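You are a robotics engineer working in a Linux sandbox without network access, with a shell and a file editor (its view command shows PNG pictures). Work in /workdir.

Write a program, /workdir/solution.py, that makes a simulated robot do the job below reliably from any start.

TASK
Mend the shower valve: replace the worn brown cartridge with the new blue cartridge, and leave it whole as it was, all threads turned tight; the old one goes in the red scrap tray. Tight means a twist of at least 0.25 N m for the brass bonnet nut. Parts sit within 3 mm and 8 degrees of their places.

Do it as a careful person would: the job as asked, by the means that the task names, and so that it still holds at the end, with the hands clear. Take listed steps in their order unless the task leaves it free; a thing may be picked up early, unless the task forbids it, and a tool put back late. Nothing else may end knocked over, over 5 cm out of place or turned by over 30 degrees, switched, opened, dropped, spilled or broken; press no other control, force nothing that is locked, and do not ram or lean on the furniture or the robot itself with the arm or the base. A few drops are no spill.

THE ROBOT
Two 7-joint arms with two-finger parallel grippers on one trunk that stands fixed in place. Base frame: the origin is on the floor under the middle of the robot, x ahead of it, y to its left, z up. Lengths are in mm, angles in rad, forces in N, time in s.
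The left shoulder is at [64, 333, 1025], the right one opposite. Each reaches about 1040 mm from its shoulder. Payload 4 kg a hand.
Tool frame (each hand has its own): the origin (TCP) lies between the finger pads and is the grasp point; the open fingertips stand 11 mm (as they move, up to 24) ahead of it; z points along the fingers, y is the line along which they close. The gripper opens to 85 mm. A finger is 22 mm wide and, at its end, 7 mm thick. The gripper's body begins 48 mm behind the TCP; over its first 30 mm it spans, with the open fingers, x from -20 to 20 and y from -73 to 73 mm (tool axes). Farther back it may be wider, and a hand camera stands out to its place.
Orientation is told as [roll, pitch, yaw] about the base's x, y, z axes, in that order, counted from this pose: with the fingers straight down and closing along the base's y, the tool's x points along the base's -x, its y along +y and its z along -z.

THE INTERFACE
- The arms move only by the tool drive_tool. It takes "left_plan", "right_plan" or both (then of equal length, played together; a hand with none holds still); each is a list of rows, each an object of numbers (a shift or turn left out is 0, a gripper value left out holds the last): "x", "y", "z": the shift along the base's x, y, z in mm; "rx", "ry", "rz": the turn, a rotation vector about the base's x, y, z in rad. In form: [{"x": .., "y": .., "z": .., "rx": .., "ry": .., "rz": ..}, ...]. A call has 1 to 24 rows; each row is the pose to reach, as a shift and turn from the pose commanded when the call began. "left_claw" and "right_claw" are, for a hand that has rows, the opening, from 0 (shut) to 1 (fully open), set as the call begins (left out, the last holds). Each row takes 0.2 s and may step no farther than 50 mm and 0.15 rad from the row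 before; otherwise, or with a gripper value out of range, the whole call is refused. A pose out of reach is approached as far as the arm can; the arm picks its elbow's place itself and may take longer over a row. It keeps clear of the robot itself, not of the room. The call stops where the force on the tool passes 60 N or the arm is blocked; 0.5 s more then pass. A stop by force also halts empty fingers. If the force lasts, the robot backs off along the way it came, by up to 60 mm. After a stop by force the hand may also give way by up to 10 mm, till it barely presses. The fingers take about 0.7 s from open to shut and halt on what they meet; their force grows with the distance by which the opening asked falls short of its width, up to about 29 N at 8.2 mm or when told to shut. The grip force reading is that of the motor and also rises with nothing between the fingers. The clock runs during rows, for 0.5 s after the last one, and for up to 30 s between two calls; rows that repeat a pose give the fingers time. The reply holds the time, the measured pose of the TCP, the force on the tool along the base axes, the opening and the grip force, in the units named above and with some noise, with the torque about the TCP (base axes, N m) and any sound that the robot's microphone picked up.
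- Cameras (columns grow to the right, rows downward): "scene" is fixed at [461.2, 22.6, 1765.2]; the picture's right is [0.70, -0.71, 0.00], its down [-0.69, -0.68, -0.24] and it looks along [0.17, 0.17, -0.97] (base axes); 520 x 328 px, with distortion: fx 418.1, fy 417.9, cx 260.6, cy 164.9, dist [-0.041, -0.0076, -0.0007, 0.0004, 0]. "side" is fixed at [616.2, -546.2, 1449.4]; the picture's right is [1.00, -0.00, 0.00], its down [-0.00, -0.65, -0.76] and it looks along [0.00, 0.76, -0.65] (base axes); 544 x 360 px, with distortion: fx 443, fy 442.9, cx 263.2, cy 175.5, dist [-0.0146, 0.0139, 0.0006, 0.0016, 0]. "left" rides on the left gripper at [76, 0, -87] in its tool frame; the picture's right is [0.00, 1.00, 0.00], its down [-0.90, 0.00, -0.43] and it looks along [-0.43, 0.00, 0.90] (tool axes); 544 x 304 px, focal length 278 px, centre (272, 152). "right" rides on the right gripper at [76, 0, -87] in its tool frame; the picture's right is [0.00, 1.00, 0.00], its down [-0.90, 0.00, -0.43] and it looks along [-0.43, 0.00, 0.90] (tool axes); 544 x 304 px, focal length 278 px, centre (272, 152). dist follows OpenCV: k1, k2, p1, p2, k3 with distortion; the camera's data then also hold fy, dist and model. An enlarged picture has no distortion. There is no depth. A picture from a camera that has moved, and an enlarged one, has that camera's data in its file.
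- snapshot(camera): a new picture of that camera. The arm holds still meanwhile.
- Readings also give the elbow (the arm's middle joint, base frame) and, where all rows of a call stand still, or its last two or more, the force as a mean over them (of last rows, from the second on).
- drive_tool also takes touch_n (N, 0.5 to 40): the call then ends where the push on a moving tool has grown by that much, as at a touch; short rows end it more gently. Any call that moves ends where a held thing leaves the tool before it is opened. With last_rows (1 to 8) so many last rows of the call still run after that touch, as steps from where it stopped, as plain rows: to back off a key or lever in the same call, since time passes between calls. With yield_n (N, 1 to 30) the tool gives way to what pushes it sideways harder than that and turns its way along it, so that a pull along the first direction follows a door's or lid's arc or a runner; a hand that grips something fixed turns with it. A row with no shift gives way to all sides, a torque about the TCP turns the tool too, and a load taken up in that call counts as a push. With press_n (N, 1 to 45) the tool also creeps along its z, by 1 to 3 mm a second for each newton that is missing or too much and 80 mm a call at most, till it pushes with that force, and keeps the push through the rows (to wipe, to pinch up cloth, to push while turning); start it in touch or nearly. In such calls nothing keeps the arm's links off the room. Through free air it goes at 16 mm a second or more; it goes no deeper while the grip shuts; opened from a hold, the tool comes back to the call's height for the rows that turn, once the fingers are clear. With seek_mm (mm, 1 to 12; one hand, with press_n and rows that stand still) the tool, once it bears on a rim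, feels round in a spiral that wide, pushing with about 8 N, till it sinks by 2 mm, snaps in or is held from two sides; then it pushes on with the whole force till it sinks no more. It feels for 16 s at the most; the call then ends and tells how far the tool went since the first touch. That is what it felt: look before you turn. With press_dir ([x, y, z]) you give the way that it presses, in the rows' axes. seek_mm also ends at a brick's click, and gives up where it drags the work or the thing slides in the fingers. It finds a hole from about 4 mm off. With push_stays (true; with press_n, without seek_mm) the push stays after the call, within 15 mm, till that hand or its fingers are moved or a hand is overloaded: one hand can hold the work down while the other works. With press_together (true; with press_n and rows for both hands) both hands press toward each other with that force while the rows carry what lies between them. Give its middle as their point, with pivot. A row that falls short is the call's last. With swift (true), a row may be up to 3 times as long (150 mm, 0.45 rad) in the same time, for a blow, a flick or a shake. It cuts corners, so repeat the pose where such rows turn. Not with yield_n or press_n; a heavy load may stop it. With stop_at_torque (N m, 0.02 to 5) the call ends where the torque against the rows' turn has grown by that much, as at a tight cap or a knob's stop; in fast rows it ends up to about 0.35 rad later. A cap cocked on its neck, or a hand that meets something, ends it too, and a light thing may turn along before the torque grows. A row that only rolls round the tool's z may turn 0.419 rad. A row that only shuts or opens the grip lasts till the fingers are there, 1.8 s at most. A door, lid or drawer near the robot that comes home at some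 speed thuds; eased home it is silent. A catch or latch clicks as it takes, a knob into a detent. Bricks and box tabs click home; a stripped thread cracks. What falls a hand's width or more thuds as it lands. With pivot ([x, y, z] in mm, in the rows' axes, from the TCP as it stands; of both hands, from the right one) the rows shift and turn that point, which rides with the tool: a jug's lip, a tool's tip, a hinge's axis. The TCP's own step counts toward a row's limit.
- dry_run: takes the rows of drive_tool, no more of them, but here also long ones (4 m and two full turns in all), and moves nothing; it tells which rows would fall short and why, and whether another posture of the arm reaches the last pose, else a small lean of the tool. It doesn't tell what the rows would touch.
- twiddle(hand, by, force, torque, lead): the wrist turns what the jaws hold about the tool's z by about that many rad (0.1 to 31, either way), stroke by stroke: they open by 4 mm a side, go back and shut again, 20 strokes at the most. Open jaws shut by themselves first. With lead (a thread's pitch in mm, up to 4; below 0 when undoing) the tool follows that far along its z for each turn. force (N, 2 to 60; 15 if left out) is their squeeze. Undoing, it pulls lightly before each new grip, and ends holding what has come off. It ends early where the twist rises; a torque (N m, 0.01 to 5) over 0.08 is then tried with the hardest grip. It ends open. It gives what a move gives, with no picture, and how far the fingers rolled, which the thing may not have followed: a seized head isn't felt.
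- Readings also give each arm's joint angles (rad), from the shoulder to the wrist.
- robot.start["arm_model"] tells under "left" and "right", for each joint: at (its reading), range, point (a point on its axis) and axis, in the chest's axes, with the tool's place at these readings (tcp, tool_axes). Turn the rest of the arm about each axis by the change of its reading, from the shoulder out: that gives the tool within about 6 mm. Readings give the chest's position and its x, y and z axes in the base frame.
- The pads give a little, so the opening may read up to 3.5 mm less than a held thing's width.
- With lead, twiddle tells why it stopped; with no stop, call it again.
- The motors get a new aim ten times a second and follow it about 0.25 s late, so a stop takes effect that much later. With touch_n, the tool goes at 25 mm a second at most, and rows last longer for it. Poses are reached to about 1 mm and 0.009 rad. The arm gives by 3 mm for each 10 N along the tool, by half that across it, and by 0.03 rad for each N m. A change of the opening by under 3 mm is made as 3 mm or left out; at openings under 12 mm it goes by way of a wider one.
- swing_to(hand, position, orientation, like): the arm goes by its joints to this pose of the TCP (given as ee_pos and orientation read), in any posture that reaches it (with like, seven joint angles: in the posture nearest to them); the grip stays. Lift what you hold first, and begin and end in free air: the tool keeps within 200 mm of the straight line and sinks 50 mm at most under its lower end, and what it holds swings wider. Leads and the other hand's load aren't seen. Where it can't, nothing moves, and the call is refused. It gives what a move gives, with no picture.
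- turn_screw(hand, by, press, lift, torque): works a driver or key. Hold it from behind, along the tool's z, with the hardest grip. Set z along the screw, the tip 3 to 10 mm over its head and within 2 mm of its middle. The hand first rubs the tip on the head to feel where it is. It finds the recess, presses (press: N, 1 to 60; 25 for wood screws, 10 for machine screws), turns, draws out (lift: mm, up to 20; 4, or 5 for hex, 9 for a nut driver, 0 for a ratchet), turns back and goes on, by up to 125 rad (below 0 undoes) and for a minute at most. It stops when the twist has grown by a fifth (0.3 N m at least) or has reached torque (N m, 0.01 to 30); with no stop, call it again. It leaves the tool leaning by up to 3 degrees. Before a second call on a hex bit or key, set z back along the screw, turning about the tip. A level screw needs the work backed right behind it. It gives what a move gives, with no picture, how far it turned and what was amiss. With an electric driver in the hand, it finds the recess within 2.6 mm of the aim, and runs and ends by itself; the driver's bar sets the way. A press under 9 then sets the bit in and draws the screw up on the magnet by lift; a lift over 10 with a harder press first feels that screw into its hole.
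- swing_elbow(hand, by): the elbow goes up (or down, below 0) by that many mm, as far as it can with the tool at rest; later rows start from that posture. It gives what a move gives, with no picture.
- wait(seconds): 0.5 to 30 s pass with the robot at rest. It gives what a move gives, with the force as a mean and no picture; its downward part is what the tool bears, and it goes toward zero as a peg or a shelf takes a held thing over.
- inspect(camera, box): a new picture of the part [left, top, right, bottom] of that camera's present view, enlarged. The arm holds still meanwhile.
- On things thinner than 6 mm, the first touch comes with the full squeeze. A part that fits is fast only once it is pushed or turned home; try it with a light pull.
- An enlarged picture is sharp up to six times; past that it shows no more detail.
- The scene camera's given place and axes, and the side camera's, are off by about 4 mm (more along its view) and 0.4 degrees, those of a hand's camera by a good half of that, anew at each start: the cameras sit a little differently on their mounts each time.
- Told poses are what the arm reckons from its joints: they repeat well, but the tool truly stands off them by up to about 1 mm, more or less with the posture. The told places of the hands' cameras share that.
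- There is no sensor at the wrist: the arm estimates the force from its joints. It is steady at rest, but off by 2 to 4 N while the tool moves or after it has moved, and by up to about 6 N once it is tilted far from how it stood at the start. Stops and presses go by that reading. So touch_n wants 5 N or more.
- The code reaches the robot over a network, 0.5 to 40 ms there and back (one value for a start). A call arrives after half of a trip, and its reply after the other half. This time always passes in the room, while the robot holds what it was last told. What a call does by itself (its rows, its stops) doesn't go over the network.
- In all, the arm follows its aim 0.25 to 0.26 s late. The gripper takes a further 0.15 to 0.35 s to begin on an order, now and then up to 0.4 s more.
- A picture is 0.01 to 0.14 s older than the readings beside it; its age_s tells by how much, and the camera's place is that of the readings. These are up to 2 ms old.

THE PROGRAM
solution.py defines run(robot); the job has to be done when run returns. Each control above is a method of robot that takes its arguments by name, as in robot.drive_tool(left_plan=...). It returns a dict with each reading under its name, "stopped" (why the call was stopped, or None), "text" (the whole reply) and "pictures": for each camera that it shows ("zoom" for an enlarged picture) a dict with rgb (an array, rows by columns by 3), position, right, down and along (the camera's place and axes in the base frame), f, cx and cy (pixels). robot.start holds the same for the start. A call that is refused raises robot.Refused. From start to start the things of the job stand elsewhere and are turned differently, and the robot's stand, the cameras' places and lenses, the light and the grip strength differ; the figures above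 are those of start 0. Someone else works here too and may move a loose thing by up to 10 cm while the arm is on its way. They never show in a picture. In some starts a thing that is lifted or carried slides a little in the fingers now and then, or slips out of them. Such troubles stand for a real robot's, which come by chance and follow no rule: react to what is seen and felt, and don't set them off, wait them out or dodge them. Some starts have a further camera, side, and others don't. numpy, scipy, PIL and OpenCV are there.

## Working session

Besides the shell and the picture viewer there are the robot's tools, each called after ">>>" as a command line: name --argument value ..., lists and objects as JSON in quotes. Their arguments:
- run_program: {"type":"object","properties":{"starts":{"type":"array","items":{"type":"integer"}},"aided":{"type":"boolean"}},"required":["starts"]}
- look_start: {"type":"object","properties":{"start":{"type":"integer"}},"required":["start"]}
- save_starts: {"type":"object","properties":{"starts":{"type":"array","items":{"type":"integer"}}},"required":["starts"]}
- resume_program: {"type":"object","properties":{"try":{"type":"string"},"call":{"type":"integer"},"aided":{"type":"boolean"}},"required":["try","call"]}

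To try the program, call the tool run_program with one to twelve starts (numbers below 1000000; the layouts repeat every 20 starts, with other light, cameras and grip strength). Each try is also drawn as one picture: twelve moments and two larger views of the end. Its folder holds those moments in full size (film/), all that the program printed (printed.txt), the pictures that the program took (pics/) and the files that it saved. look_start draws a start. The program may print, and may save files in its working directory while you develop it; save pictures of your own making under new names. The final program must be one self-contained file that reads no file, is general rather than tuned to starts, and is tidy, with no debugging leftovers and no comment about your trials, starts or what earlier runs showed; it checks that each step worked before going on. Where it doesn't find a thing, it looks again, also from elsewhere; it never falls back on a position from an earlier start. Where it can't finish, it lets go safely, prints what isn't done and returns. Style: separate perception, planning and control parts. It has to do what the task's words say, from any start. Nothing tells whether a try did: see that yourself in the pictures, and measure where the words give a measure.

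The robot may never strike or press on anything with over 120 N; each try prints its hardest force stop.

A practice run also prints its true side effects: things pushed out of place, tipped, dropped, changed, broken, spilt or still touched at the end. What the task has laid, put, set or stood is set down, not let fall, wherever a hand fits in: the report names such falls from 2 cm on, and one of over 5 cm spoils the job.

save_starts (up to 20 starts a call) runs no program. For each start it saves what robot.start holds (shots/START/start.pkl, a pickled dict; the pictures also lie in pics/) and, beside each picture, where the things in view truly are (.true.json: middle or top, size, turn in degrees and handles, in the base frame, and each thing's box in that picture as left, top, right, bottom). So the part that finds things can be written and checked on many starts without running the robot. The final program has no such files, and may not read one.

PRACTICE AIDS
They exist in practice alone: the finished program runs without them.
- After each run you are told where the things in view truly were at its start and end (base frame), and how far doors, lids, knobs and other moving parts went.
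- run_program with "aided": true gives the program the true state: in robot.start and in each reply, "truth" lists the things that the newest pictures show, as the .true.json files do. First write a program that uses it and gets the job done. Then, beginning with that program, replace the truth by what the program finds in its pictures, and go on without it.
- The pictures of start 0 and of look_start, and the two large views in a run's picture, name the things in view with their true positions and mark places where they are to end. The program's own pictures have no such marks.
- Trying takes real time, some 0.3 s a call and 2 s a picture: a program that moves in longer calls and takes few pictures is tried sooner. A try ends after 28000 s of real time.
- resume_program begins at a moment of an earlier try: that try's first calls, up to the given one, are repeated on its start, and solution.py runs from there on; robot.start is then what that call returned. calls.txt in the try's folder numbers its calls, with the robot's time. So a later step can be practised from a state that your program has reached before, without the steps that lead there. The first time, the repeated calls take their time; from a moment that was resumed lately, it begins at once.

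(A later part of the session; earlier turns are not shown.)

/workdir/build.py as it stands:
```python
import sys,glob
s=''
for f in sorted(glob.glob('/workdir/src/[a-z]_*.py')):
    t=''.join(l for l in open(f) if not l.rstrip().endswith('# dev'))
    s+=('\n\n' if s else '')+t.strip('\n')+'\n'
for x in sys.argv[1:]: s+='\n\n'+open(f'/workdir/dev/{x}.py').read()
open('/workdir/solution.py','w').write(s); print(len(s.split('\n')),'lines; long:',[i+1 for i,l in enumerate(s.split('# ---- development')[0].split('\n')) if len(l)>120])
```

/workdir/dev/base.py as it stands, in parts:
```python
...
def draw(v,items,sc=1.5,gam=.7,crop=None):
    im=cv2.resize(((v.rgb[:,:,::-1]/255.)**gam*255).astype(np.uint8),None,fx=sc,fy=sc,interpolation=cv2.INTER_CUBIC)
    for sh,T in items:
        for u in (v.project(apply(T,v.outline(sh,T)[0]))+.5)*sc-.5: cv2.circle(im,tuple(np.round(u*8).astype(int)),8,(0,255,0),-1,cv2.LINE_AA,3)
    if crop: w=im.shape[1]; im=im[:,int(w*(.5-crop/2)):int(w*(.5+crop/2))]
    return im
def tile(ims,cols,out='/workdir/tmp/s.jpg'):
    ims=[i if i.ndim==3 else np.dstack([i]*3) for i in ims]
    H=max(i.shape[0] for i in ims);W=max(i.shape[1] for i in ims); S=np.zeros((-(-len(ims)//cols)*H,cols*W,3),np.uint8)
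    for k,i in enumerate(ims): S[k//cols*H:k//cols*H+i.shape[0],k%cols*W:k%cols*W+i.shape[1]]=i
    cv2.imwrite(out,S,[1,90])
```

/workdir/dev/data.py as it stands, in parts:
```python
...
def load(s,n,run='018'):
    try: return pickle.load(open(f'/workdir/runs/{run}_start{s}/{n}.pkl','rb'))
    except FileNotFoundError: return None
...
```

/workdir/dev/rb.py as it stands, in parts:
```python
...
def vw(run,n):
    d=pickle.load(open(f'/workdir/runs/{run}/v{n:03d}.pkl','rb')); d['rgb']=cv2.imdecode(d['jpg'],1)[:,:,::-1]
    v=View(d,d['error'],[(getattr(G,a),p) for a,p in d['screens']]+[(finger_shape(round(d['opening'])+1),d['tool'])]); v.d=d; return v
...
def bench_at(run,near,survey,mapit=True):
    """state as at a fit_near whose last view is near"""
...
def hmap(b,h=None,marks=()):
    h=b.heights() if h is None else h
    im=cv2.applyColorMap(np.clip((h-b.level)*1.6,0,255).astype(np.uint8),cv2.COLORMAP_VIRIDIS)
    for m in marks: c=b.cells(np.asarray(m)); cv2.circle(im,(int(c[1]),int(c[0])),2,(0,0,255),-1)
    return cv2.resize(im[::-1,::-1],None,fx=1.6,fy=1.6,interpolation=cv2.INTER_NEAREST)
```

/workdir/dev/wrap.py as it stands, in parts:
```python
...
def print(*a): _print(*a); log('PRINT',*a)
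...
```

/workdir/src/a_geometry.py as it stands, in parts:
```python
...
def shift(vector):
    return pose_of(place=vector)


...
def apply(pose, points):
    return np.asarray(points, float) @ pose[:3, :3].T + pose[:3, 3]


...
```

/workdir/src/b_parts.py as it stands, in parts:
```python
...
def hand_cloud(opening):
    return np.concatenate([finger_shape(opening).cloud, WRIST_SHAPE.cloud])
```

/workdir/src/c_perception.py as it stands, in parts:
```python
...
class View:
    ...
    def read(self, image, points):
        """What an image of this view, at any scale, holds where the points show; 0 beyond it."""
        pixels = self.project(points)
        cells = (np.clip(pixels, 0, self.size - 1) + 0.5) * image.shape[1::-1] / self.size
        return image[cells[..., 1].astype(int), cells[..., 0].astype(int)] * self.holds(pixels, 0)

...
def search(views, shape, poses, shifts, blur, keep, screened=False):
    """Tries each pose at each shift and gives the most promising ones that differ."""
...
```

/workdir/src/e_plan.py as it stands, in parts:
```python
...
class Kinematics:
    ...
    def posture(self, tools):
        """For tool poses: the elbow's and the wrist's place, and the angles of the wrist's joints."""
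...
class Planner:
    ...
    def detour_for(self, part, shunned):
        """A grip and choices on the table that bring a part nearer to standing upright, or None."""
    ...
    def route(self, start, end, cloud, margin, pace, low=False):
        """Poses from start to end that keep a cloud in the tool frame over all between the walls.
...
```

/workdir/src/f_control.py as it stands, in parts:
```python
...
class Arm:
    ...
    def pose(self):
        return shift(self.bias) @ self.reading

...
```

>>> run_program --starts '[21,25,28,22,24,26,29,33]' --aided true

```text
start 21: the program ran to its end; ended at 844 s after 449 calls; force stops 0; side effects: shower nut on the floor; picture: runs/028_start21/film.png
truly, at the start (base frame, mm): new blue cartridge middle [658.0, 234.0, 783.0], turned 172.0 degrees; chrome sleeve middle [545.0, 110.0, 833.0], turned -90.0 degrees; round trim plate middle [545.0, 110.0, 824.0], turned -90.0 degrees; lever handle middle [515.0, 110.0, 872.0], turned -90.0 degrees; shower scrap top [488.0, -77.0, 744.0], turned -110.0 degrees; red scrap tray middle [488.0, -77.0, 754.0], turned -110.0 degrees; yellow patch cord middle [435.0, -361.0, 743.0]
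truly, at the end (base frame, mm): new blue cartridge middle [544.0, 110.0, 837.0], turned -91.0 degrees; chrome sleeve middle [443.0, 143.0, 763.0], turned -62.0 degrees; round trim plate middle [550.0, 325.0, 750.0], turned -100.0 degrees; lever handle middle [640.0, -53.0, 755.0], turned 0.0 degrees; brass bonnet nut middle [260.0, 123.0, 14.0], turned -26.0 degrees; worn brown cartridge middle [475.0, -90.0, 757.0], turned -30.0 degrees; shower scrap top [480.0, -92.0, 744.0], turned -115.0 degrees; yellow plug middle [411.0, -483.0, 746.0], turned -180.0 degrees; yellow patch cord middle [435.0, -361.0, 743.0]; yellow plug middle [459.0, -483.0, 746.0], turned 180.0 degrees
With the trim plate: dropped.
With the sleeve: dropped.
With the bonnet nut: dropped.
With the old cartridge: dropped.
With the bonnet nut: dropped.
Stopped: the bonnet nut was not found. Not done: fit the bonnet nut; fit the sleeve; fit the trim plate; fit the handle.

start 25: the program ran to its end; ended at 351 s after 174 calls; force stops 0; side effects: shower sleeve on the floor; picture: runs/028_start25/film.png
truly, at the start (base frame, mm): new blue cartridge middle [664.0, 235.0, 783.0], turned 142.0 degrees; chrome sleeve middle [545.0, 160.0, 833.0], turned -90.0 degrees; round trim plate middle [545.0, 160.0, 824.0], turned -90.0 degrees; lever handle middle [515.0, 160.0, 872.0], turned -90.0 degrees; shower scrap top [593.0, -83.0, 744.0], turned -113.0 degrees; red scrap tray middle [593.0, -83.0, 754.0], turned -113.0 degrees; yellow patch cord middle [435.0, -311.0, 743.0]; red patch cord middle [530.0, -311.0, 743.0]
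truly, at the end (base frame, mm): new blue cartridge middle [664.0, 235.0, 783.0], turned 142.0 degrees; chrome sleeve middle [341.0, 13.0, 27.0], turned 133.0 degrees; round trim plate middle [576.0, 338.0, 750.0], turned -68.0 degrees; lever handle middle [474.0, 16.0, 750.0], turned -98.0 degrees; brass bonnet nut middle [545.0, 160.0, 832.0], turned -90.0 degrees; worn brown cartridge middle [543.0, 160.0, 837.0], turned -90.0 degrees; shower scrap top [593.0, -83.0, 744.0], turned -113.0 degrees; yellow plug middle [411.0, -433.0, 746.0], turned -180.0 degrees; yellow plug middle [459.0, -433.0, 746.0], turned 180.0 degrees; yellow patch cord middle [435.0, -311.0, 743.0]
With the handle: dropped.
With the trim plate: dropped.
With the sleeve: dropped.
Stopped: the sleeve was not found. Not done: take off the sleeve; take off the bonnet nut; put the old cartridge in the tray; fit the new cartridge; fit the bonnet nut; fit the sleeve; fit the trim plate; fit the handle.

start 28: the program ran to its end; ended at 541 s after 271 calls; force stops 0; side effects: none; picture: runs/028_start28/film.png
truly, at the start (base frame, mm): new blue cartridge middle [748.0, 127.0, 783.0], turned 91.0 degrees; chrome sleeve middle [645.0, 110.0, 833.0], turned -90.0 degrees; round trim plate middle [645.0, 110.0, 824.0], turned -90.0 degrees; lever handle middle [615.0, 110.0, 872.0], turned -90.0 degrees; shower scrap top [604.0, -102.0, 744.0], turned -113.0 degrees; red scrap tray middle [604.0, -102.0, 754.0], turned -113.0 degrees; yellow patch cord middle [535.0, -361.0, 743.0]
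truly, at the end (base frame, mm): new blue cartridge middle [748.0, 127.0, 783.0], turned 91.0 degrees; chrome sleeve middle [645.0, 111.0, 833.0], turned -90.0 degrees; round trim plate middle [574.0, 355.0, 750.0], turned 48.0 degrees; lever handle middle [711.0, 309.0, 750.0], turned -134.0 degrees; worn brown cartridge middle [643.0, 110.0, 837.0], turned -90.0 degrees; shower scrap top [604.0, -102.0, 744.0], turned -113.0 degrees; valve leaflet middle [912.0, 201.0, 873.0], turned -87.0 degrees
With the handle: dropped.
With the trim plate: dropped.
Stopped: the trim plate could not be brought to its place. Not done: take off the trim plate; take off the sleeve; take off the bonnet nut; put the old cartridge in the tray; fit the new cartridge; fit the bonnet nut; fit the sleeve; fit the trim plate; fit the handle.

start 22: the program ran to its end; ended at 349 s after 167 calls; force stops 0; side effects: shower sleeve on the floor; picture: runs/028_start22/film.png
truly, at the start (base frame, mm): new blue cartridge middle [770.0, 185.0, 783.0], turned -131.0 degrees; chrome sleeve middle [645.0, 160.0, 833.0], turned -90.0 degrees; round trim plate middle [645.0, 160.0, 824.0], turned -90.0 degrees; lever handle middle [615.0, 160.0, 872.0], turned -90.0 degrees; shower scrap top [620.0, -45.0, 744.0], turned -84.0 degrees; red scrap tray middle [620.0, -45.0, 754.0], turned -84.0 degrees; yellow patch cord middle [535.0, -311.0, 743.0]
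truly, at the end (base frame, mm): 
With the sleeve: dropped.
With the sleeve: the hand did not get through (it fell short).
Stopped: the sleeve was not found. Not done: take off the sleeve; take off the bonnet nut; put the old cartridge in the tray; fit the new cartridge; fit the bonnet nut; fit the sleeve; fit the trim plate; fit the handle.

start 24: the program ran to its end; ended at 1006 s after 460 calls; force stops 0; side effects: none; picture: runs/028_start24/film.png
truly, at the start (base frame, mm): new blue cartridge middle [618.0, 253.0, 783.0], turned 171.0 degrees; chrome sleeve middle [495.0, 160.0, 833.0], turned -90.0 degrees; round trim plate middle [495.0, 160.0, 824.0], turned -90.0 degrees; lever handle middle [465.0, 160.0, 872.0], turned -90.0 degrees; shower scrap top [576.0, -43.0, 744.0], turned -80.0 degrees
truly, at the end (base frame, mm): new blue cartridge middle [494.0, 160.0, 837.0], turned -90.0 degrees; chrome sleeve middle [836.0, -141.0, 770.0], turned 19.0 degrees; round trim plate middle [563.0, 357.0, 750.0], turned -60.0 degrees; lever handle middle [428.0, -16.0, 755.0], turned -102.0 degrees; brass bonnet nut middle [495.0, 160.0, 832.0], turned -98.0 degrees; worn brown cartridge middle [569.0, -52.0, 787.0], turned -106.0 degrees; shower scrap top [577.0, -43.0, 744.0], turned -81.0 degrees; yellow plug middle [361.0, -433.0, 746.0], turned -180.0 degrees; yellow plug middle [409.0, -433.0, 746.0], turned 180.0 degrees; yellow patch cord middle [385.0, -311.0, 743.0]; red plug middle [456.0, -433.0, 746.0], turned -180.0 degrees
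With the sleeve: dropped.
With the old cartridge: dropped.
With the new cartridge: dropped.
With the bonnet nut: dropped.
With the sleeve: dropped.
Stopped: the sleeve was not found. Not done: fit the sleeve; fit the trim plate; fit the handle.

start 26: the program ran to its end; ended at 1355 s after 660 calls; force stops 0; side effects: none; picture: runs/028_start26/film.png
truly, at the start (base frame, mm): new blue cartridge middle [504.0, 342.0, 783.0], turned -63.0 degrees; chrome sleeve middle [445.0, 210.0, 833.0], turned -90.0 degrees; round trim plate middle [445.0, 210.0, 824.0], turned -90.0 degrees; lever handle middle [415.0, 210.0, 872.0], turned -90.0 degrees; shower scrap top [467.0, -33.0, 744.0], turned -72.0 degrees; red scrap tray middle [467.0, -33.0, 754.0], turned -72.0 degrees
truly, at the end (base frame, mm): new blue cartridge middle [443.0, 210.0, 837.0], turned -90.0 degrees; chrome sleeve middle [445.0, 210.0, 833.0], turned -94.0 degrees; round trim plate middle [445.0, 210.0, 824.0], turned -90.0 degrees; lever handle middle [416.0, 210.0, 872.0], turned -90.0 degrees; worn brown cartridge middle [461.0, -57.0, 755.0], turned -150.0 degrees; shower scrap top [469.0, -50.0, 744.0], turned -77.0 degrees; red scrap tray middle [469.0, -50.0, 754.0], turned -77.0 degrees; valve leaflet middle [743.0, 213.0, 873.0], turned -73.0 degrees; yellow plug middle [311.0, -383.0, 746.0], turned -180.0 degrees; yellow plug middle [359.0, -383.0, 746.0], turned 180.0 degrees; red plug middle [406.0, -383.0, 746.0], turned -180.0 degrees; red plug middle [454.0, -383.0, 746.0], turned 180.0 degrees; yellow patch cord middle [335.0, -261.0, 743.0]
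With the trim plate: it did not come to rest where it should.
With the sleeve: dropped.
With the bonnet nut: dropped.
With the old cartridge: dropped.
With the old cartridge: it lies too awkwardly in the hand.
With the new cartridge: the hand did not get through (stopped in row 5 (left hand): the arm was blocked; the commanded pose is now the measured one).
With the new cartridge: dropped.
The valve is mended.

start 29: the program ran to its end; ended at 935 s after 433 calls; force stops 0; side effects: none; picture: runs/028_start29/film.png
truly, at the start (base frame, mm): new blue cartridge middle [603.0, 329.0, 783.0], turned -40.0 degrees; chrome sleeve middle [495.0, 110.0, 833.0], turned -90.0 degrees; round trim plate middle [495.0, 110.0, 824.0], turned -90.0 degrees; lever handle middle [465.0, 110.0, 872.0], turned -90.0 degrees; shower scrap top [515.0, -136.0, 744.0], turned -70.0 degrees; red scrap tray middle [515.0, -136.0, 754.0], turned -70.0 degrees; valve leaflet middle [737.0, 78.0, 873.0], turned -93.0 degrees; red patch cord middle [480.0, -361.0, 743.0]; yellow patch cord middle [385.0, -361.0, 743.0]
truly, at the end (base frame, mm): new blue cartridge middle [493.0, 110.0, 837.0], turned -90.0 degrees; chrome sleeve middle [579.0, 247.0, 763.0], turned -64.0 degrees; round trim plate middle [460.0, 282.0, 750.0], turned -42.0 degrees; lever handle middle [364.0, -81.0, 755.0], turned -12.0 degrees; brass bonnet nut middle [73.0, 186.0, 60.0], turned 89.0 degrees; worn brown cartridge middle [529.0, -160.0, 755.0], turned 70.0 degrees; shower scrap top [520.0, -135.0, 744.0], turned -71.0 degrees; yellow plug middle [361.0, -483.0, 746.0], turned -180.0 degrees; yellow patch cord middle [385.0, -361.0, 743.0]; yellow plug middle [409.0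, -483.0, 746.0], turned 180.0 degrees; red plug middle [456.0, -483.0, 746.0], turned -180.0 degrees; red patch cord middle [480.0, -361.0, 743.0]
With the handle: dropped.
With the trim plate: dropped.
With the sleeve: dropped.
With the old cartridge: dropped.
With the bonnet nut: dropped.
Stopped: the bonnet nut was not found. Not done: fit the bonnet nut; fit the sleeve; fit the trim plate; fit the handle.

start 33: the program ran to its end; ended at 646 s after 319 calls; force stops 0; side effects: none; picture: runs/028_start33/film.png
truly, at the start (base frame, mm): new blue cartridge middle [591.0, 295.0, 783.0], turned -83.0 degrees; chrome sleeve middle [545.0, 110.0, 833.0], turned -90.0 degrees; round trim plate middle [545.0, 110.0, 824.0], turned -90.0 degrees; lever handle middle [515.0, 110.0, 872.0], turned -90.0 degrees; shower scrap top [632.0, -112.0, 744.0], turned -106.0 degrees; red scrap tray middle [632.0, -112.0, 754.0], turned -106.0 degrees
truly, at the end (base frame, mm): new blue cartridge middle [591.0, 295.0, 783.0], turned -83.0 degrees; chrome sleeve middle [545.0, 110.0, 833.0], turned -90.0 degrees; round trim plate middle [474.0, -187.0, 750.0], turned -135.0 degrees; lever handle middle [474.0, 284.0, 755.0], turned -61.0 degrees; worn brown cartridge middle [543.0, 110.0, 837.0], turned -90.0 degrees; shower scrap top [667.0, -120.0, 744.0], turned -100.0 degrees; yellow patch cord middle [435.0, -361.0, 743.0]; red patch cord middle [530.0, -361.0, 743.0]; red scrap tray middle [667.0, -120.0, 754.0], turned -100.0 degrees; yellow plug middle [459.0, -483.0, 746.0], turned 180.0 degrees; red plug middle [506.0, -483.0, 746.0], turned -180.0 degrees; yellow plug middle [411.0, -483.0, 746.0], turned -180.0 degrees; red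 plug middle [554.0, -483.0, 746.0], turned 180.0 degrees
With the handle: dropped.
With the handle: the part slipped out of the fingers.
With the trim plate: dropped.
Stopped: the trim plate could not be brought to its place. Not done: take off the trim plate; take off the sleeve; take off the bonnet nut; put the old cartridge in the tray; fit the new cartridge; fit the bonnet nut; fit the sleeve; fit the trim plate; fit the handle.
```

```bash
cd /workdir; python3 build.py; python3 dev/story.py '028_*' | cut -c1-700
```

```text
1685 lines; long: []
## 028_start21
trim plate c51: DROP[546 216 909] N22(.28 t2 ERR29 T30) L26(.23 t3 ERR25 T30) T26(.87 t30) N28(.89 t30) N33(.87 t0)
sleeve c102: DROP[440 125 817] N39(.10 t1 ERR16 T0) L43(.76 t0) N45(.77 t0)
bonnet nut c136: DROP[506 93 923] N51(.21 t4 ERR11 T0) L55(.33 t92 ERR35 T0) T55(.80 t0) N57(.82 t0) N62(.83 t0)
old cartridge c247: DROP[546 109 946] N68(.01 t20 ERR97 T90) L72(.62 t89) N74(.59 t90) detourNone drag N76(.38 t88) L80(.18 t87 ERR27 T90) T80(.18 t146 ERR26 T90) L82(.64 t90) N84(.58 t89) N90(.48 t89)
bonnet nut c364: DROP[492 87 886] N107(.07 t20 ERR831 T0) L111(.16 t87 ERR751 T0) T111(.33 t54 ERR734 T0) L113(.44 t94 ERR749 T0) T113(.34 t111 ERR801 T0) L115(.56 t93 ERR741 T0) N117(.30 t97 ERR743 T0) T115(.29 t142 ERR796 T0) L119(.47 t92 ERR747 T0) T119(.46 t41 ERR790 T0) L123(.29 t87 ERR747 T0) T123(.28 t54 ERR727 T0) L125(.53 t89 ERR747 T0) N127(.42 t86 ERR744 T0) T125(.54 t88 ERR750 T0) N129(.47 t85 ERR742 T0) L131(.45 t90 ERR752 T0) T131(.29 t157 ERR809 T0) L133(.37 t90 ERR744 T0) T133(.39 t90 ERR745 T0)
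PRINT Stopped: the bonnet nut was not found. Not done: fit the bonnet nut; fit the sleeve; fit the trim plate;
END 449 843.8
## 028_start22
sleeve c72: DROP[562 91 818] N29(.02 t0 ERR761 T155) L33(.32 t2 ERR734 T155) T33(.20 t16 ERR823 T155) L35(.15 t90 ERR738 T155) T35(.25 t125 ERR715 T155) !the hand did not get through (it fell short). L40(.30 t3 ERR734 T155) T40(.30 t96 ERR904 T155) L42(.18 t88 ERR743 T155) T42(.17 t84 ERR786 T155) L44(.30 t86 ERR738 T155) T44(.25 t85 ERR752 T155) L46(.34 t87 ERR747 T155) T46(.35 t104 ERR869 T155) L50(.18 t85 ERR740 T155) T50(.21 t93 ERR907 T155) L52(.15 t88 ERR745 T155) T52(.48 t122 ERR724 T155) L54(.33 t87 ERR745 T155) T54(.25 t86 ERR721 T155) L56(.21 t86 ERR746 T155) T56(.17 t86 ERR723 T155)
PRINT Stopped: the sleeve was not found. Not done: take off the sleeve; take off the bonnet nut; put the old c
END 167 348.9
## 028_start24
sleeve c76: DROP[481 64 865] N29(.04 t2 ERR50 T96) L33(.57 t95) N35(.56 t95) N40(.70 t0)
old cartridge c213: DROP[573 -29 866] N53(.62 t0)
new cartridge c242: L59(.65 t0) N61(.67 t0) DROP[564 210 868] N65(.67 t0) N72(.70 t0)
bonnet nut c301: DROP[485 149 940] N78(.13 t22 ERR32 T39) L82(.41 t85 ERR106 T39) T82(.66 t39) N84(.71 t38) N89(.66 t0)
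sleeve c375: DROP[483 71 899] N95(.07 t21 ERR340 T96) L99(.30 t91 ERR325 T96) T99(.23 t87 ERR326 T96) L101(.14 t92 ERR333 T96) T101(.20 t107 ERR281 T96) L103(.13 t91 ERR611 T96) T103(.32 t122 ERR620 T96) L105(.18 t90 ERR328 T96) T105(.17 t122 ERR391 T96) L109(.30 t88 ERR326 T96) T109(.25 t88 ERR325 T96) L111(.17 t92 ERR334 T96) T111(.20 t106 ERR331 T96) L113(.17 t90 ERR615 T96) T113(.30 t121 ERR627 T96) L115(.12 t89 ERR331 T96) T115(.18 t122 ERR391 T96)
PRINT Stopped: the sleeve was not found. Not done: fit the sleeve; fit the trim plate; fit the handle.
END 460 1005.7
## 028_start25
handle c29: DROP[512 20 822] N15(.42 t0 ERR12 T0) L19(.71 t1) N21(.78 t0)
trim plate c66: DROP[572 283 885] N27(.49 t18 ERR18 T0) L31(.91 t0) N33(.89 t0)
sleeve c100: DROP[489 7 840] N39(.02 t20 ERR746 T96) L43(.30 t3 ERR744 T96) T43(.23 t112 ERR878 T96) L45(.18 t89 ERR748 T96) T45(.27 t73 ERR767 T96) L47(.17 t84 ERR743 T96) T47(.26 t72 ERR768 T96) L49(.17 t91 ERR743 T96) T49(.27 t107 ERR781 T96) L53(.24 t87 ERR748 T96) T53(.24 t162 ERR833 T96) L55(.19 t89 ERR746 T96) T55(.29 t73 ERR765 T96) L57(.23 t84 ERR748 T96) T57(.30 t81 ERR781 T96) L59(.25 t91 ERR750 T96) T59(.34 t121 ERR782 T96)
PRINT Stopped: the sleeve was not found. Not done: take off the sleeve; take off the bonnet nut; put the old c
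END 174 351.0
## 028_start26
trim plate c53: !it did not come to rest where it should. N24(.63 t6) N32(.91 t0)
sleeve c101: DROP[581 152 804] N38(.78 t0)
bonnet nut c131: DROP[446 210 943] N46(.20 t21 ERR110 T175) L50(.85 t176) N52(.82 t175) detour N57(.82 t179) detour N64(.73 t89) N71(.82 t0)
old cartridge c300: DROP[453 138 909] N77(.10 t1 ERR52 T74) L81(.27 t92 ERR252 T74) T81(.28 t56 ERR222 T74) L83(.31 t90) T83(.23 t145 ERR78 T74) L85(.24 t97 ERR33 T74) T85(.26 t144 ERR31 T74) L87(.33 t85 ERR4 T74) T87(.49 t68) N89(.52 t72) detour !it lies too awkwardly in the hand. N94(.26 t74 ERR8 T90) L98(.46 t89) N100(.52 t89) detour N105(.44 t87 ERR5 T90) N116(.55 t89)
new cartridge c425: L120(.64 t89 ERR4 T90) N122(.71 t90) detour !the hand did not get through (stopped in row 5 (left hand): the arm wa N124(.72 t90) detour DROP[415 234 871] N130(.09 t92 ERR109 T90) L134(.57 t90 ERR4 T90) N136(.62 t90 ERR4 T90) detour N141(.70 t0) N148(.79 t1)
END 660 1355.4
## 028_start28
handle c28: DROP[698 228 842] N15(.08 t2 ERR19 T90) L19(.48 t89 ERR14 T90) T19(.56 t89) N21(.53 t89 ERR3 T90) detour N26(.14 t1 ERR23 T17) L30(.59 t11 ERR3 T17) N32(.76 t16) N37(.75 t0)
trim plate c112: DROP[604 195 942] N43(.03 t19 ERR112 T180) L47(.89 t179) N49(.84 t179) detourNone drag N51(.86 t179) detourNone drag N55(.86 t179) detourNone drag N59(.79 t179) detourNone drag N63(.85 t179) detourNone drag N67(.76 t179) detourNone drag N71(.80 t179) detourNone drag N75(.77 t179) detourNone drag N79(.80 t179) detourNone drag N83(.79 t179)
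PRINT Stopped: the trim plate could not be brought to its place. Not done: take off the trim plate; take off t
END 271 540.8
## 028_start29
handle c27: DROP[438 -1 836] N15(.01 t2 ERR135 T180) L19(.68 t178) N21(.12 t177 ERR52 T180) T19(.69 t178 ERR64 T180) N23(.11 t176 ERR52 T180) L25(.25 t87 ERR32 T180) T25(.31 t104 ERR40 T180) L27(.28 t177 ERR177 T180) T27(.28 t80 ERR165 T180) L29(.74 t178) N31(.70 t179) detour N36(.79 t178) detour N43(.79 t179) detour N50(.71 t0)
trim plate c150: DROP[463 255 845] N56(.88 t0)
sleeve c176: DROP[562 220 817] N64(.76 t0)
old cartridge c283: DROP[513 -102 866] N79(.09 t1 ERR30 T90) L83(.59 t88) N85(.53 t89)
bonnet nut c356: DROP[411 109 857] N102(.04 t19 ERR770 T180) L106(.14 t88 ERR702 T180) T106(.35 t104 ERR744 T180) L108(.42 t90 ERR701 T180) T108(.41 t79 ERR709 T180) L110(.47 t87 ERR699 T180) T110(.38 t142 ERR748 T180) L112(.37 t89 ERR704 T180) T112(.31 t69 ERR685 T180) L116(.24 t97 ERR705 T180) T116(.34 t55 ERR689 T180) L118(.34 t90 ERR700 T180) T118(.40 t97 ERR682 T180) L120(.34 t90 ERR702 T180) T120(.34 t89 ERR719 T180) L122(.36 t90 ERR703 T180) T122(.38 t113 ERR672 T180)
PRINT Stopped: the bonnet nut was not found. Not done: fit the bonnet nut; fit the sleeve; fit the trim plate;
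END 433 934.7
## 028_start33
handle c27: DROP[537 142 919] N15(.02 t2 ERR103 T180) L19(.84 t179) N21(.84 t178) detour N26(.87 t178) detour N33(.86 t179) detour !the part slipped out of the fingers. N39(.08 t50 ERR64 T17) L43(.71 t12) N45(.84 t16) N50(.82 t0)
trim plate c153: DROP[517 17 921] N56(.01 t0 ERR77 T180) L60(.94 t179) N62(.93 t179) detourNone drag N64(.03 t179 ERR73 T180) L68(.93 t179) N70(.93 t179) detourNone drag N72(.95 t179) detourNone drag N76(.92 t179 ERR5 T180) detourNone drag N80(.95 t179) detourNone drag N84(.93 t179) detourNone drag N88(.95 t179) detourNone drag N92(.93 t179) detourNone drag N96(.95 t179) detourNone drag N100(.94 t179)
PRINT Stopped: the trim plate could not be brought to its place. Not done: take off the trim plate; take off t
END 319 645.5
```

```bash
cd /workdir; for f in $(grep -l "left the tool" runs/*/log.txt runs/*/printed.txt runs/*/calls.txt 2>/dev/null); do echo "## $f"; grep -B3 -A12 "left the tool" $f | grep -E "left the tool|^> (lift|carry)|fit_near|fit_lying|fit_tumb" | sed 's/ q \[[^]]*\]//' | cut -c1-170 | head -5; done | head -70
```

```text
## runs/015_start13/log.txt
    lift er handle t 21.4 rel [-86. 131. 138.] dyaw 63 tilt 69 w 0.0 stopped in row 2 (left hand): the held thing left the tool; the commanded pose is now the measured on
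   X ['stopped in row 2 (left hand): the held thing left the tool; the commanded pose is now the measured one']
    over er handle t 32.7 rel [-78.  62. 170.] dyaw 309 tilt 165 w 0.0 stopped in row 3 (left hand): the held thing left the tool; the commanded pose is now the measured 
   X ['heard: thud', 'stopped in row 3 (left hand): the held thing left the tool; the commanded pose is now the measured one']
## runs/015_start3/log.txt
    lift er handle t 22.0 rel [-30.   1.  73.] dyaw 93 tilt 60 w 0.0 stopped in row 2 (left hand): the held thing left the tool; the commanded pose is now the measured on
   X ['stopped in row 2 (left hand): the held thing left the tool; the commanded pose is now the measured one']
## runs/016_start13/log.txt
    lift me sleeve t 58.3 rel [-1.  2. 59.] dyaw 142 tilt 0 w 32.0 stopped in row 9 (left hand): the held thing left the tool; the commanded pose is now the measured one
   X ['stopped in row 9 (left hand): the held thing left the tool; the commanded pose is now the measured one']
## runs/023_start13/log.txt
> carry c357 t731 handle
      c358 t733 [40.5 -190.4 140.0]x14  -> [523.2 212.9 857.1] [0.01 -0.00 -2.86] F [0 0 -0] T -0.1 w 14.8 1.7 stopped in row 6 (left hand): the held thing left the tool;
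  = fit_near handle v[90, 91] s0.08 [510.6 212.1 835.8] yaw -157.5 tilt 1.6 | err [-4.6 -40.8 95.3] yaw -146 T.tilt 180 0.8s
## runs/023_start3/log.txt
> carry c285 t630 sleeve
      c286 t634 [-48.2 -224.8 139.0]x16  -> [556.5 165.7 927.5] [0.00 -0.00 -3.02] F [0 2 0] T -0.06 w 17.2 1.9 stopped in row 13 (left hand): the held thing left the too
  = fit_near sleeve v[69, 70] s0.09 [561.7 158.1 898.5] yaw -172.8 tilt 0.6 | err [-84.2 5.9 154.5] yaw -143 T.tilt 96 0.5s
## runs/024_start3/log.txt
> lift c58 t110 trim plate
      c59 t112 [0.0 0.0 80.0]x17  -> [544.5 111.0 873.9] [-0.00 -0.00 3.14] F [-1 1 -4] T -0.25 w 48.1 10.6 stopped in row 7 (left hand): the held thing left the tool; th
  = fit_near trim plate v[21, 22] s0.82 [546.5 111.7 813.6] yaw 179.7 tilt 0.1 | err [0.5 0.7 -0.5] yaw -0 T.tilt 0 0.6s
## runs/026_start21/log.txt
> lift c112 t198 sleeve
      c113 t200 [0.0 0.0 84.0]x18  -> [545.2 109.6 903.1] [0.00 -0.00 3.14] F [-1 -2 1] T 0.01 w 35.5 1.5 stopped in row 12 (left hand): the held thing left the tool; the
  = fit_near sleeve v[38, 39] s0.79 [545.7 108.8 809.8] yaw 179.8 tilt 0.3 | err [0.5 -1.2 -0.2] yaw -0 T.tilt 0 0.6s
> carry c311 t567 old cartridge
      c312 t570 [-132.1 -244.3 63.7]x20  -> [630.9 184.3 869.6] [0.01 0.01 2.90] F [-1 -2 0] T 0.11 w 0.0 32.6 stopped in row 4 (left hand): the held thing left the tool;
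## runs/028_start33/log.txt
> carry c114 t254 handle
      c116 t262 [10.4 12.5 0.7]x6  -> [457.5 269.9 827.7] [-0.31 -1.21 1.38] F [-0 -0 3] T 0.2 w 0.0 32.1 stopped in row 5 (left hand): the held thing left the tool; the 
  = fit_near handle v[39, 40] s0.08 [479.2 300.0 749.0] yaw -107.5 tilt 50.1 | err [-0.4 64.5 30.7] yaw 17 T.tilt 17 0.9s
```

```bash
cd /workdir; for f in runs/027_*/log.txt; do echo -n "${f:5:11} "; python3 - $f <<'EOF'
import sys,re
L=open(sys.argv[1]).read()
v=[float(x) for x in re.search(r'= calib \[.*?\] \[.*?\] \[.*?\]\S+ \[(.*?)\]',L)[1].split()]
print(f'{v[0]:.0f},{v[1]:.0f}:',*[f"({float(m[1])-v[0]:.0f},{float(m[2])-v[1]:.0f})" for m in list(re.finditer(r"= placing \('\[(\S+) (\S+)",L))[:5]])
EOF
done
```

```text
027_start40 646,159: (-79,181) (40,215) (-119,-88) (-50,131) (-58,-203)
027_start41 546,110: (92,-130) (-46,210) (50,144) (-127,114) (-53,-190)
027_start42 646,160: (-58,188) (64,200) (-124,-109) (-128,83) (-20,-206)
027_start43 544,110: (-59,-186) (-45,209) (69,-139) (-132,-1) (46,-251)
027_start44 494,161: (-38,-176) (71,199) (-40,-266) (-133,1) (85,-204)
027_start45 544,161: (-40,-174) (48,210) (147,-60) (105,-138) (52,-244)
027_start46 445,212: (166,-140) (-34,214) (140,-59) (-133,-53) (24,-242)
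027_start47 645,210: (-73,-167) (-51,208) (-129,-2) (-126,106) (23,-230)
027_start48 645,108: (87,194) (-45,210) (-129,-114) (-120,116) (-40,-212)
027_start49 494,109: (-80,-170) (-46,210) (-130,21) (-130,-69) (25,-250)
027_start50 545,111: (-45,189) (79,193) (109,-131) (133,-41) (21,-236)
027_start51 544,110: (-53,187) (-57,-203) (141,1) (-132,-2) (116,-186)
```

```bash
cd /workdir/dev; ls ../runs/028_start24/film; cat > t_x.py <<'EOF'
from rb import *
run='028_start24'
ims=[draw(vw(run,n),[],1.3) for n in (96,97)]
b,part,P,vs=bench_at(run,89,(96,97))
ims+=[hmap(b,marks=[(836,-141)])]
fs=sorted(glob.glob(f'/workdir/runs/{run}/film/*'))
im=cv2.imread(fs[-1]); ims.append(cv2.resize(im,(707,int(707*im.shape[0]/im.shape[1]))))
tile(ims,2)
EOF
python3 t_x.py
```

```text
00_0s.png
01_39s.png
02_78s.png
03_115s.png
04_167s.png
05_238s.png
06_333s.png
07_464s.png
08_641s.png
09_752s.png
10_886s.png
11_1006s.pngTraceback (most recent call last):
  File "/workdir/dev/t_x.py", line 4, in <module>
    b,part,P,vs=bench_at(run,89,(96,97))
                ~~~~~~~~^^^^^^^^^^^^^^^^
  File "/workdir/dev/rb.py", line 18, in bench_at
    f=fit(run,near); part=[q for q in parts if q.name==f[2]][0]; part.pose=f[5]
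  File "/workdir/dev/rb.py", line 8, in fit
    return pickle.load(open(glob.glob(f'/workdir/runs/{run}/f{n:03d}_*.pkl')[-1],'rb'))
                            ~~~~~~~~~~~~~~~~~~~~~~~~~~~~~~~~~~~~~~~~~~~~~~~~^^^^
IndexError: list index out of range
```

```bash
cd /workdir/dev; sed -i 's/bench_at(run,89,(96,97))/bench_at(run,90,(97,98))/; s/for n in (96,97)/for n in (97,98)/' t_x.py; python3 t_x.py
```

```text
(no output)
```

View /workdir/tmp/s.jpg

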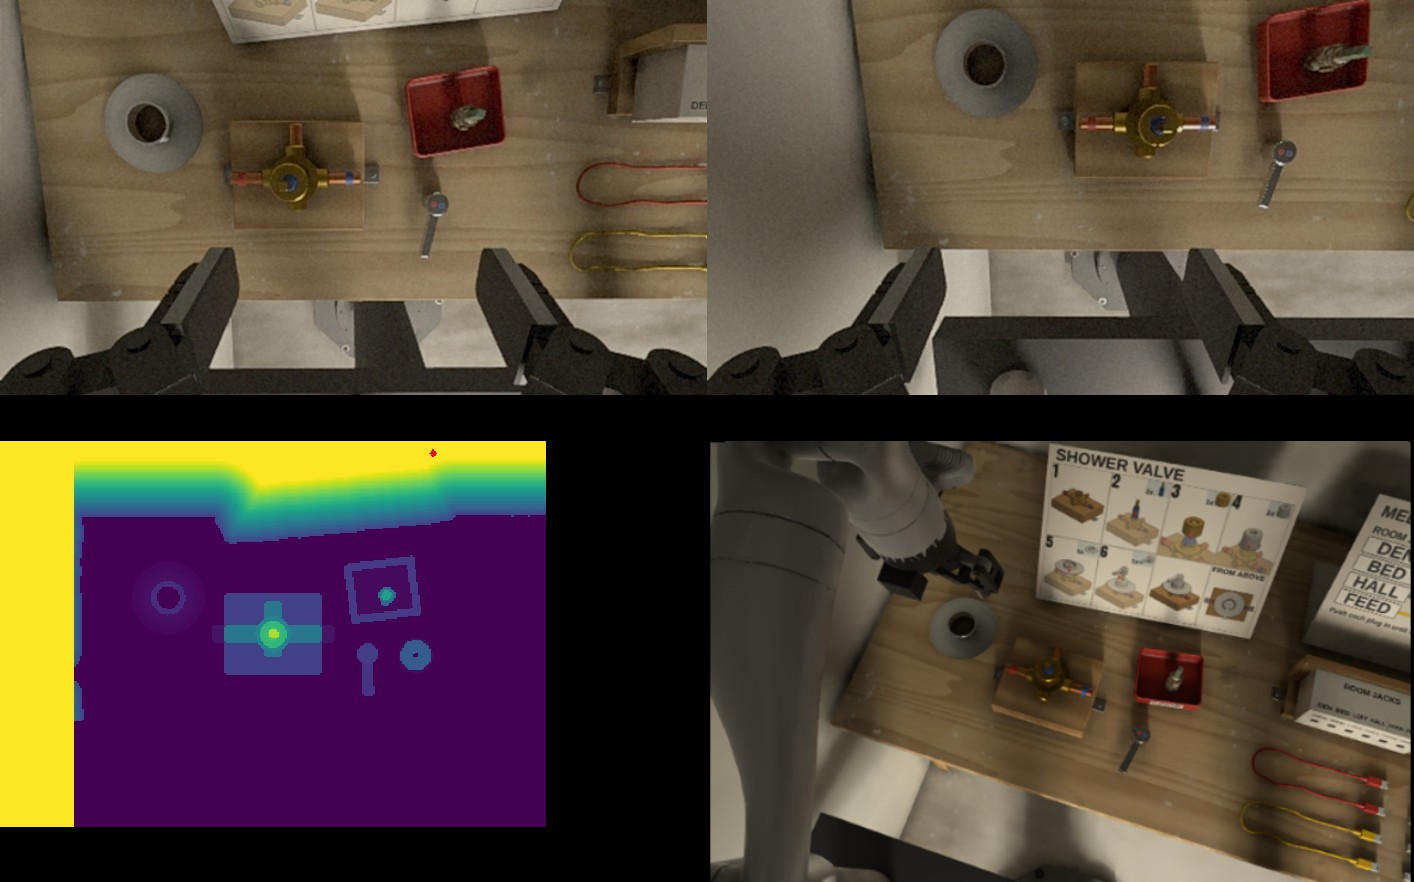

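```bash
cd /workdir; f=runs/028_start26/log.txt; grep -n -B14 -A12 "did not come to rest" $f | sed 's/ q \[[^]]*\]//' | cut -c1-175; echo ......; grep -n -B12 -A3 "arm was blocked" $f | cut -c1-215 | head -24;  python3 - <<'EOF'
import pickle,glob
last=None
for f in sorted(glob.glob('/workdir/runs/028_start26/v*.pkl')):
    t=[x for x in pickle.load(open(f,'rb'))['truth'] if x['name'].startswith('new')]
    if t and (c:=(t[0]['centre'],t[0]['tilt']))!=last: print(f[-8:],c); last=c
    if f.endswith('v120.pkl'): break
EOF
```

```text
56-      c58 t103 [8.0 -100.5 -251.7]x10 claw=0.92 -> [446.3 210.3 864.9] [0.00 0.00 -2.62] F [-2 -1 2] T -0.04 w 78.0 0.0 
57-  = fit_slid trim plate v[20] s0.85 [445.9 209.3 815.1] yaw 179.9 tilt 0.0 | err [0.9 -0.7 0.9] yaw -0 T.tilt 0 0.2s
58-      c60 t105 [-0.8 -0.3 -21.8]x5 touch_n=10 -> [445.4 209.5 842.9] [0.00 0.00 -2.62] F [0 0 1] T 0.11 w 78.0 0.0 
59-      c61 t107 [0.0 0.0 0.0]x1 claw=0 -> [445.4 209.4 843.1] [0.00 0.00 -2.61] F [-1 0 2] T 0.12 w 55.5 35.8 
60-> lift c61 t107 trim plate
61-      c62 t111 [0.0 0.0 80.0]x17  -> [445.5 209.7 923.3] [0.00 0.00 -2.61] F [0 -1 -2] T 0.05 w 55.5 35.5 
62-  = fit_held trim plate v[21] s0.85 [446.1 209.3 895.4] yaw -179.8 tilt 0.1 | err [1.1 -0.7 1.3] yaw 0 T.tilt 0 | held [0.4 -0.1 27.7] d [-0.0 -0.1 -0.2] [0.0 -0.1 -0.0] Td
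63-  = placing ('[458 426 741]', -150, 0)
64-> carry c63 t111 trim plate
65-      c64 t118 [12.2 216.8 -140.5]x19  -> [459.4 426.8 789.5] [0.03 0.01 -2.10] F [-0 -2 14] T -0.03 w 55.5 35.9 
66-  = fit_held trim plate v[22] s0.84 [460.9 425.4 762.9] yaw -149.9 tilt 3.1 | err [1.7 -0.1 1.8] yaw 0 T.tilt 4 | held [-0.1 0.5 26.7] d [-0.5 0.6 -1.0] [-1.1 -1.8 -0.1] Td
67-> set_down c65 t118 trim plate
68-      c66 t122 [-2.0 -0.6 -11.7]x3 touch_n=8 -> [460.0 426.8 789.2] [0.03 0.01 -2.09] F [-1 -1 1] T 0.07 w 55.5 35.5 stopped in row 2 (left hand): the force on the tool cha
69-      c67 t123 [0.0 0.0 -12.0]x4 touch_n=6 -> [460.5 427.0 789.3] [0.03 0.01 -2.10] F [-1 0 1] T -0.07 w 55.5 35.9 stopped in row 2 (left hand): the force on the tool chang
70:PRINT With the trim plate: it did not come to rest where it should.
71-> free_hand c67 t123 trim plate
72-> put_aside c67 t123 trim plate
73-  = placing ('[459 426 745]', -150, 3)
74-> carry c67 t123 trim plate
75-      c68 t125 [-3.6 0.0 -3.8]x3  -> [457.3 427.0 788.7] [0.04 0.01 -2.09] F [1 -1 7] T 0.1 w 55.5 36.0 
76-  = fit_held trim plate v[23] s0.85 [459.2 425.5 762.0] yaw -149.9 tilt 4.2 | err [1.7 0.1 0.8] yaw 0 T.tilt 4 | held [-0.1 0.5 26.8] d [-0.0 -0.1 0.0] [-0.3 -0.1 0.1] Td [
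77-      c70 t128 [0.0 0.0 -98.9]x20 touch_n=6 -> [457.4 426.8 788.9] [0.04 0.01 -2.09] F [-1 1 3] T 0.05 w 55.5 35.6 stopped in row 2 (left hand): the force on the tool chang
78-      c71 t130 [0.0 0.0 0.0]x1 claw=0.92 -> [457.2 426.8 788.8] [0.04 0.01 -2.09] F [-0 1 -0] T 0.09 w 78.0 0.1 
79-      c72 t132 [-0.9 0.3 22.2]x4  -> [455.6 427.2 810.7] [0.03 0.01 -2.09] F [-2 1 -1] T 0.01 w 78.0 0.1 
80-      c73 t133 [4.5 0.4 32.5]x5 claw=1 -> [459.5 427.5 843.0] [-0.00 -0.00 -2.10] F [-1 -0 -2] T 0.02 w 85.2 0.1 
81-      c75 t136 [1.1 -2.5 0.1]x14 claw=1 -> [460.7 425.4 843.0] [-0.00 -0.00 2.62] F [0 -1 -0] T -0.05 w 85.2 0.1 
82-  = fit_near trim plate v[24, 25] s0.63 [463.3 422.3 756.1] yaw -149.8 tilt 6.2 | err [2.4 -1.2 1.9] yaw 0 T.tilt 13 0.5s
......
489-  = leads [500 372 756] [503 327 756]
490-      c432 t820 [74.2 83.6 -239.9]x10 claw=1 -> [511.2 393.9 877.3] [-0.00 0.00 -2.09] F [1 -1 -0] T 0.13 w 84.8 0.0 q [0.6 0.9 1.3 1.8 -0.9 1.3 -0.1] 
491-      c434 t822 swing_to  -> [511.1 393.6 877.9] [0.00 -0.00 -2.10] F [-1 0 -2] T -0.2 w 84.8 0.1 q [0.5 0.7 0.9 1.8 -0.6 1.0 -0.3] 
492-      c435 t825 [8.9 -32.5 -0.5]x14 claw=1 -> [520.0 361.2 876.9] [-0.00 0.00 2.62] F [-2 0 -1] T -0.13 w 84.8 0.1 q [0.3 0.6 0.5 1.7 -0.3 0.9 0.9] 
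493-      c437 t827 swing_to  -> [520.2 361.0 876.7] [0.00 0.01 2.62] F [-1 1 -1] T -0.19 w 84.8 0.0 q [0.5 0.7 0.9 1.7 -0.6 1.0 1.2] 
494-  = fit_lying new cartridge v[120, 121] s0.64 [501.1 342.7 752.5] yaw 0.9 tilt 89.8 | err [4.1 -1.2 0.8] yaw -90 T.tilt 90 4.1s
495-      c438 t835 [-17.5 27.1 -47.8]x15 claw=1 -> [502.1 388.7 828.6] [-0.00 -0.00 -2.09] F [0 -1 1] T -0.01 w 84.8 0.1 q [0.6 0.9 1.2 1.8 -1.0 1.1 -0.1] 
496-      c440 t839 [0.4 -3.9 0.3]x20 claw=1 -> [502.6 384.3 829.1] [0.00 -0.00 2.09] F [0 0 0] T -0.1 w 84.8 0.1 q [0.3 0.7 0.7 1.8 -0.6 0.8 1.7] 
497-  = fit_near new cartridge v[122, 123] s0.71 [501.5 342.8 753.5] yaw -179.0 tilt 90.1 | err [1.1 -1.2 1.2] yaw 90 T.tilt 90 1.3s
498-  = grip None 3.1s
499-  = detour w24 z[0.22 -0.84 -0.50] y[-0.97 -0.26 0.00] at[-5 17 23] cost2.2 6.1s
500-      c442 t854 [5.3 8.8 -8.3]x20 claw=0.54 -> [508.2 394.0 820.9] [0.08 -0.43 -1.98] F [-0 -0 0] T 0.0 w 46.0 0.1 q [0.2 1.0 1.0 1.6 -1.0 1.5 -0.1] 
501:      c443 t856 [0.8 0.9 -1.8]x5 claw=0.54 -> [510.1 385.7 822.8] [-0.09 -0.51 -1.62] F [-1 1 -0] T 0.11 w 46.0 0.0 q [0.1 1.0 1.0 1.6 -1.1 1.6 -0.4] stopped in row 5 (left hand): the arm was blocked; the comman
502:PRINT With the new cartridge: the hand did not get through (stopped in row 5 (left hand): the arm was blocked; the commanded pose is now the measured one).
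503-> free_hand c443 t856 new cartridge
504-      c444 t857 [0.0 0.0 0.0]x1 claw=0.68 -> [509.8 385.8 822.7] [-0.09 -0.51 -1.62] F [-1 0 -0] T 0.07 w 58.0 0.1 q [0.1 1.0 1.0 1.6 -1.1 1.6 -0.4] 
505:      c445 t858 [5.1 21.8 39.1]x10 touch_n=20 -> [510.1 384.4 827.5] [-0.09 -0.52 -1.63] F [-1 0 -0] T 0.13 w 58.0 0.1 q [0.1 1.0 1.0 1.6 -1.0 1.6 -0.4] stopped in row 4 (left hand): the arm was blocked; the com
506-      c446 t860 [-10.3 3.7 1.8]x8 claw=1 -> [499.3 388.6 830.0] [0.00 0.00 -2.09] F [-1 -0 -1] T -0.11 w 84.8 0.0 q [0.6 0.9 1.2 1.9 -0.9 1.1 -0.1] 
507-      c448 t864 [1.0 -3.1 -0.7]x14 claw=1 -> [500.4 385.6 829.0] [0.00 0.00 2.62] F [0 -1 -1] T -0.14 w 84.8 0.1 q [0.4 0.7 0.8 1.8 -0.7 0.9 1.3] 
508-  = fit_near new cartridge v[124, 125] s0.72 [501.4 342.8 753.3] yaw -179.0 tilt 90.1 | err [1.0 -1.3 1.1] yaw 90 T.tilt 90 1.2s
v001.pkl ([504.0, 342.0, 783.0], 0)
v022.pkl ([492.0, 388.0, 752.0], 93)
v023.pkl ([491.0, 388.0, 751.0], 90)
v024.pkl ([494.0, 387.0, 752.0], 90)
v029.pkl ([498.0, 387.0, 752.0], 90)
```

```bash
cd /workdir/dev; grep -n "tray True" ../runs/028_start26/log.txt | sed -n '3p;$p' | cut -c1-80; awk '/> move.*new/,/detour/' ../runs/028_start26/log.txt | grep "tray True"; cat > t_x.py <<'EOF'
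from rb import *
run='028_start26'
b,part,P,vs=bench_at(run,17,(18,19))
ims=[draw(v,[],1.3) for v in vs]+[hmap(b,marks=[(504,342)])]
b,part,P,vs=bench_at(run,123,(118,119))
g,ch=P.detour_for(part,[])
T=part.pose@g.pose@shift(-g.backoff*Z); S=vw(run,123).d['tool']
wall=b.places[0,np.argmax((b.ground[100]>b.level+600)&(np.arange(b.ground.shape[1])>170)),1]
print('wall',wall,'target z',T[:3,2],T[:3,3],'hand',P.kinematics.hand)
for p in P.route(S,T,hand_cloud(85),25,35)[::3]: print(p[:3,3],p[:3,2],apply(p,hand_cloud(85))[:,1].max(),P.kinematics.posture(p)[1])
ims+=[hmap(b)]
tile(ims,2)
EOF
python3 t_x.py
```

```text
54:    tray True [467 -36] [18, 19]
729:    tray True [470 -51] [171, 172]
    tray True [470 -51] [118, 119]
wall 584.1678518308249 target z [ 0.13  0.   -0.99] [494.06 412.81 801.39] hand 309.50006462034867
[502.54 383.82 828.64] [-0.  0. -1.] 442.22602319093266 [ 503.12  383.31 1138.14]
[501.33 387.96 824.75] [ 0.02 -0.   -1.  ] 458.58794951727583 [ 496.15  388.35 1134.2 ]
[500.12 392.1  820.85] [ 0.04 -0.   -1.  ] 469.72722458349705 [ 489.14  393.11 1130.16]
[498.91 396.24 816.96] [ 0.05 -0.   -1.  ] 473.1572699297045 [ 482.12  397.59 1126.  ]
[497.7  400.38 813.07] [ 0.07 -0.   -1.  ] 476.3120360575694 [ 475.09  401.78 1121.74]
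[496.48 404.52 809.18] [ 0.09 -0.   -1.  ] 486.5441673113796 [ 468.07  405.68 1117.37]
[495.27 408.67 805.29] [ 0.11 -0.   -0.99] 504.049048447773 [ 461.08  409.3  1112.89]
[494.06 412.81 803.49] [ 0.13  0.   -0.99] 508.9986647055534 [ 454.13  412.63 1110.41]
```

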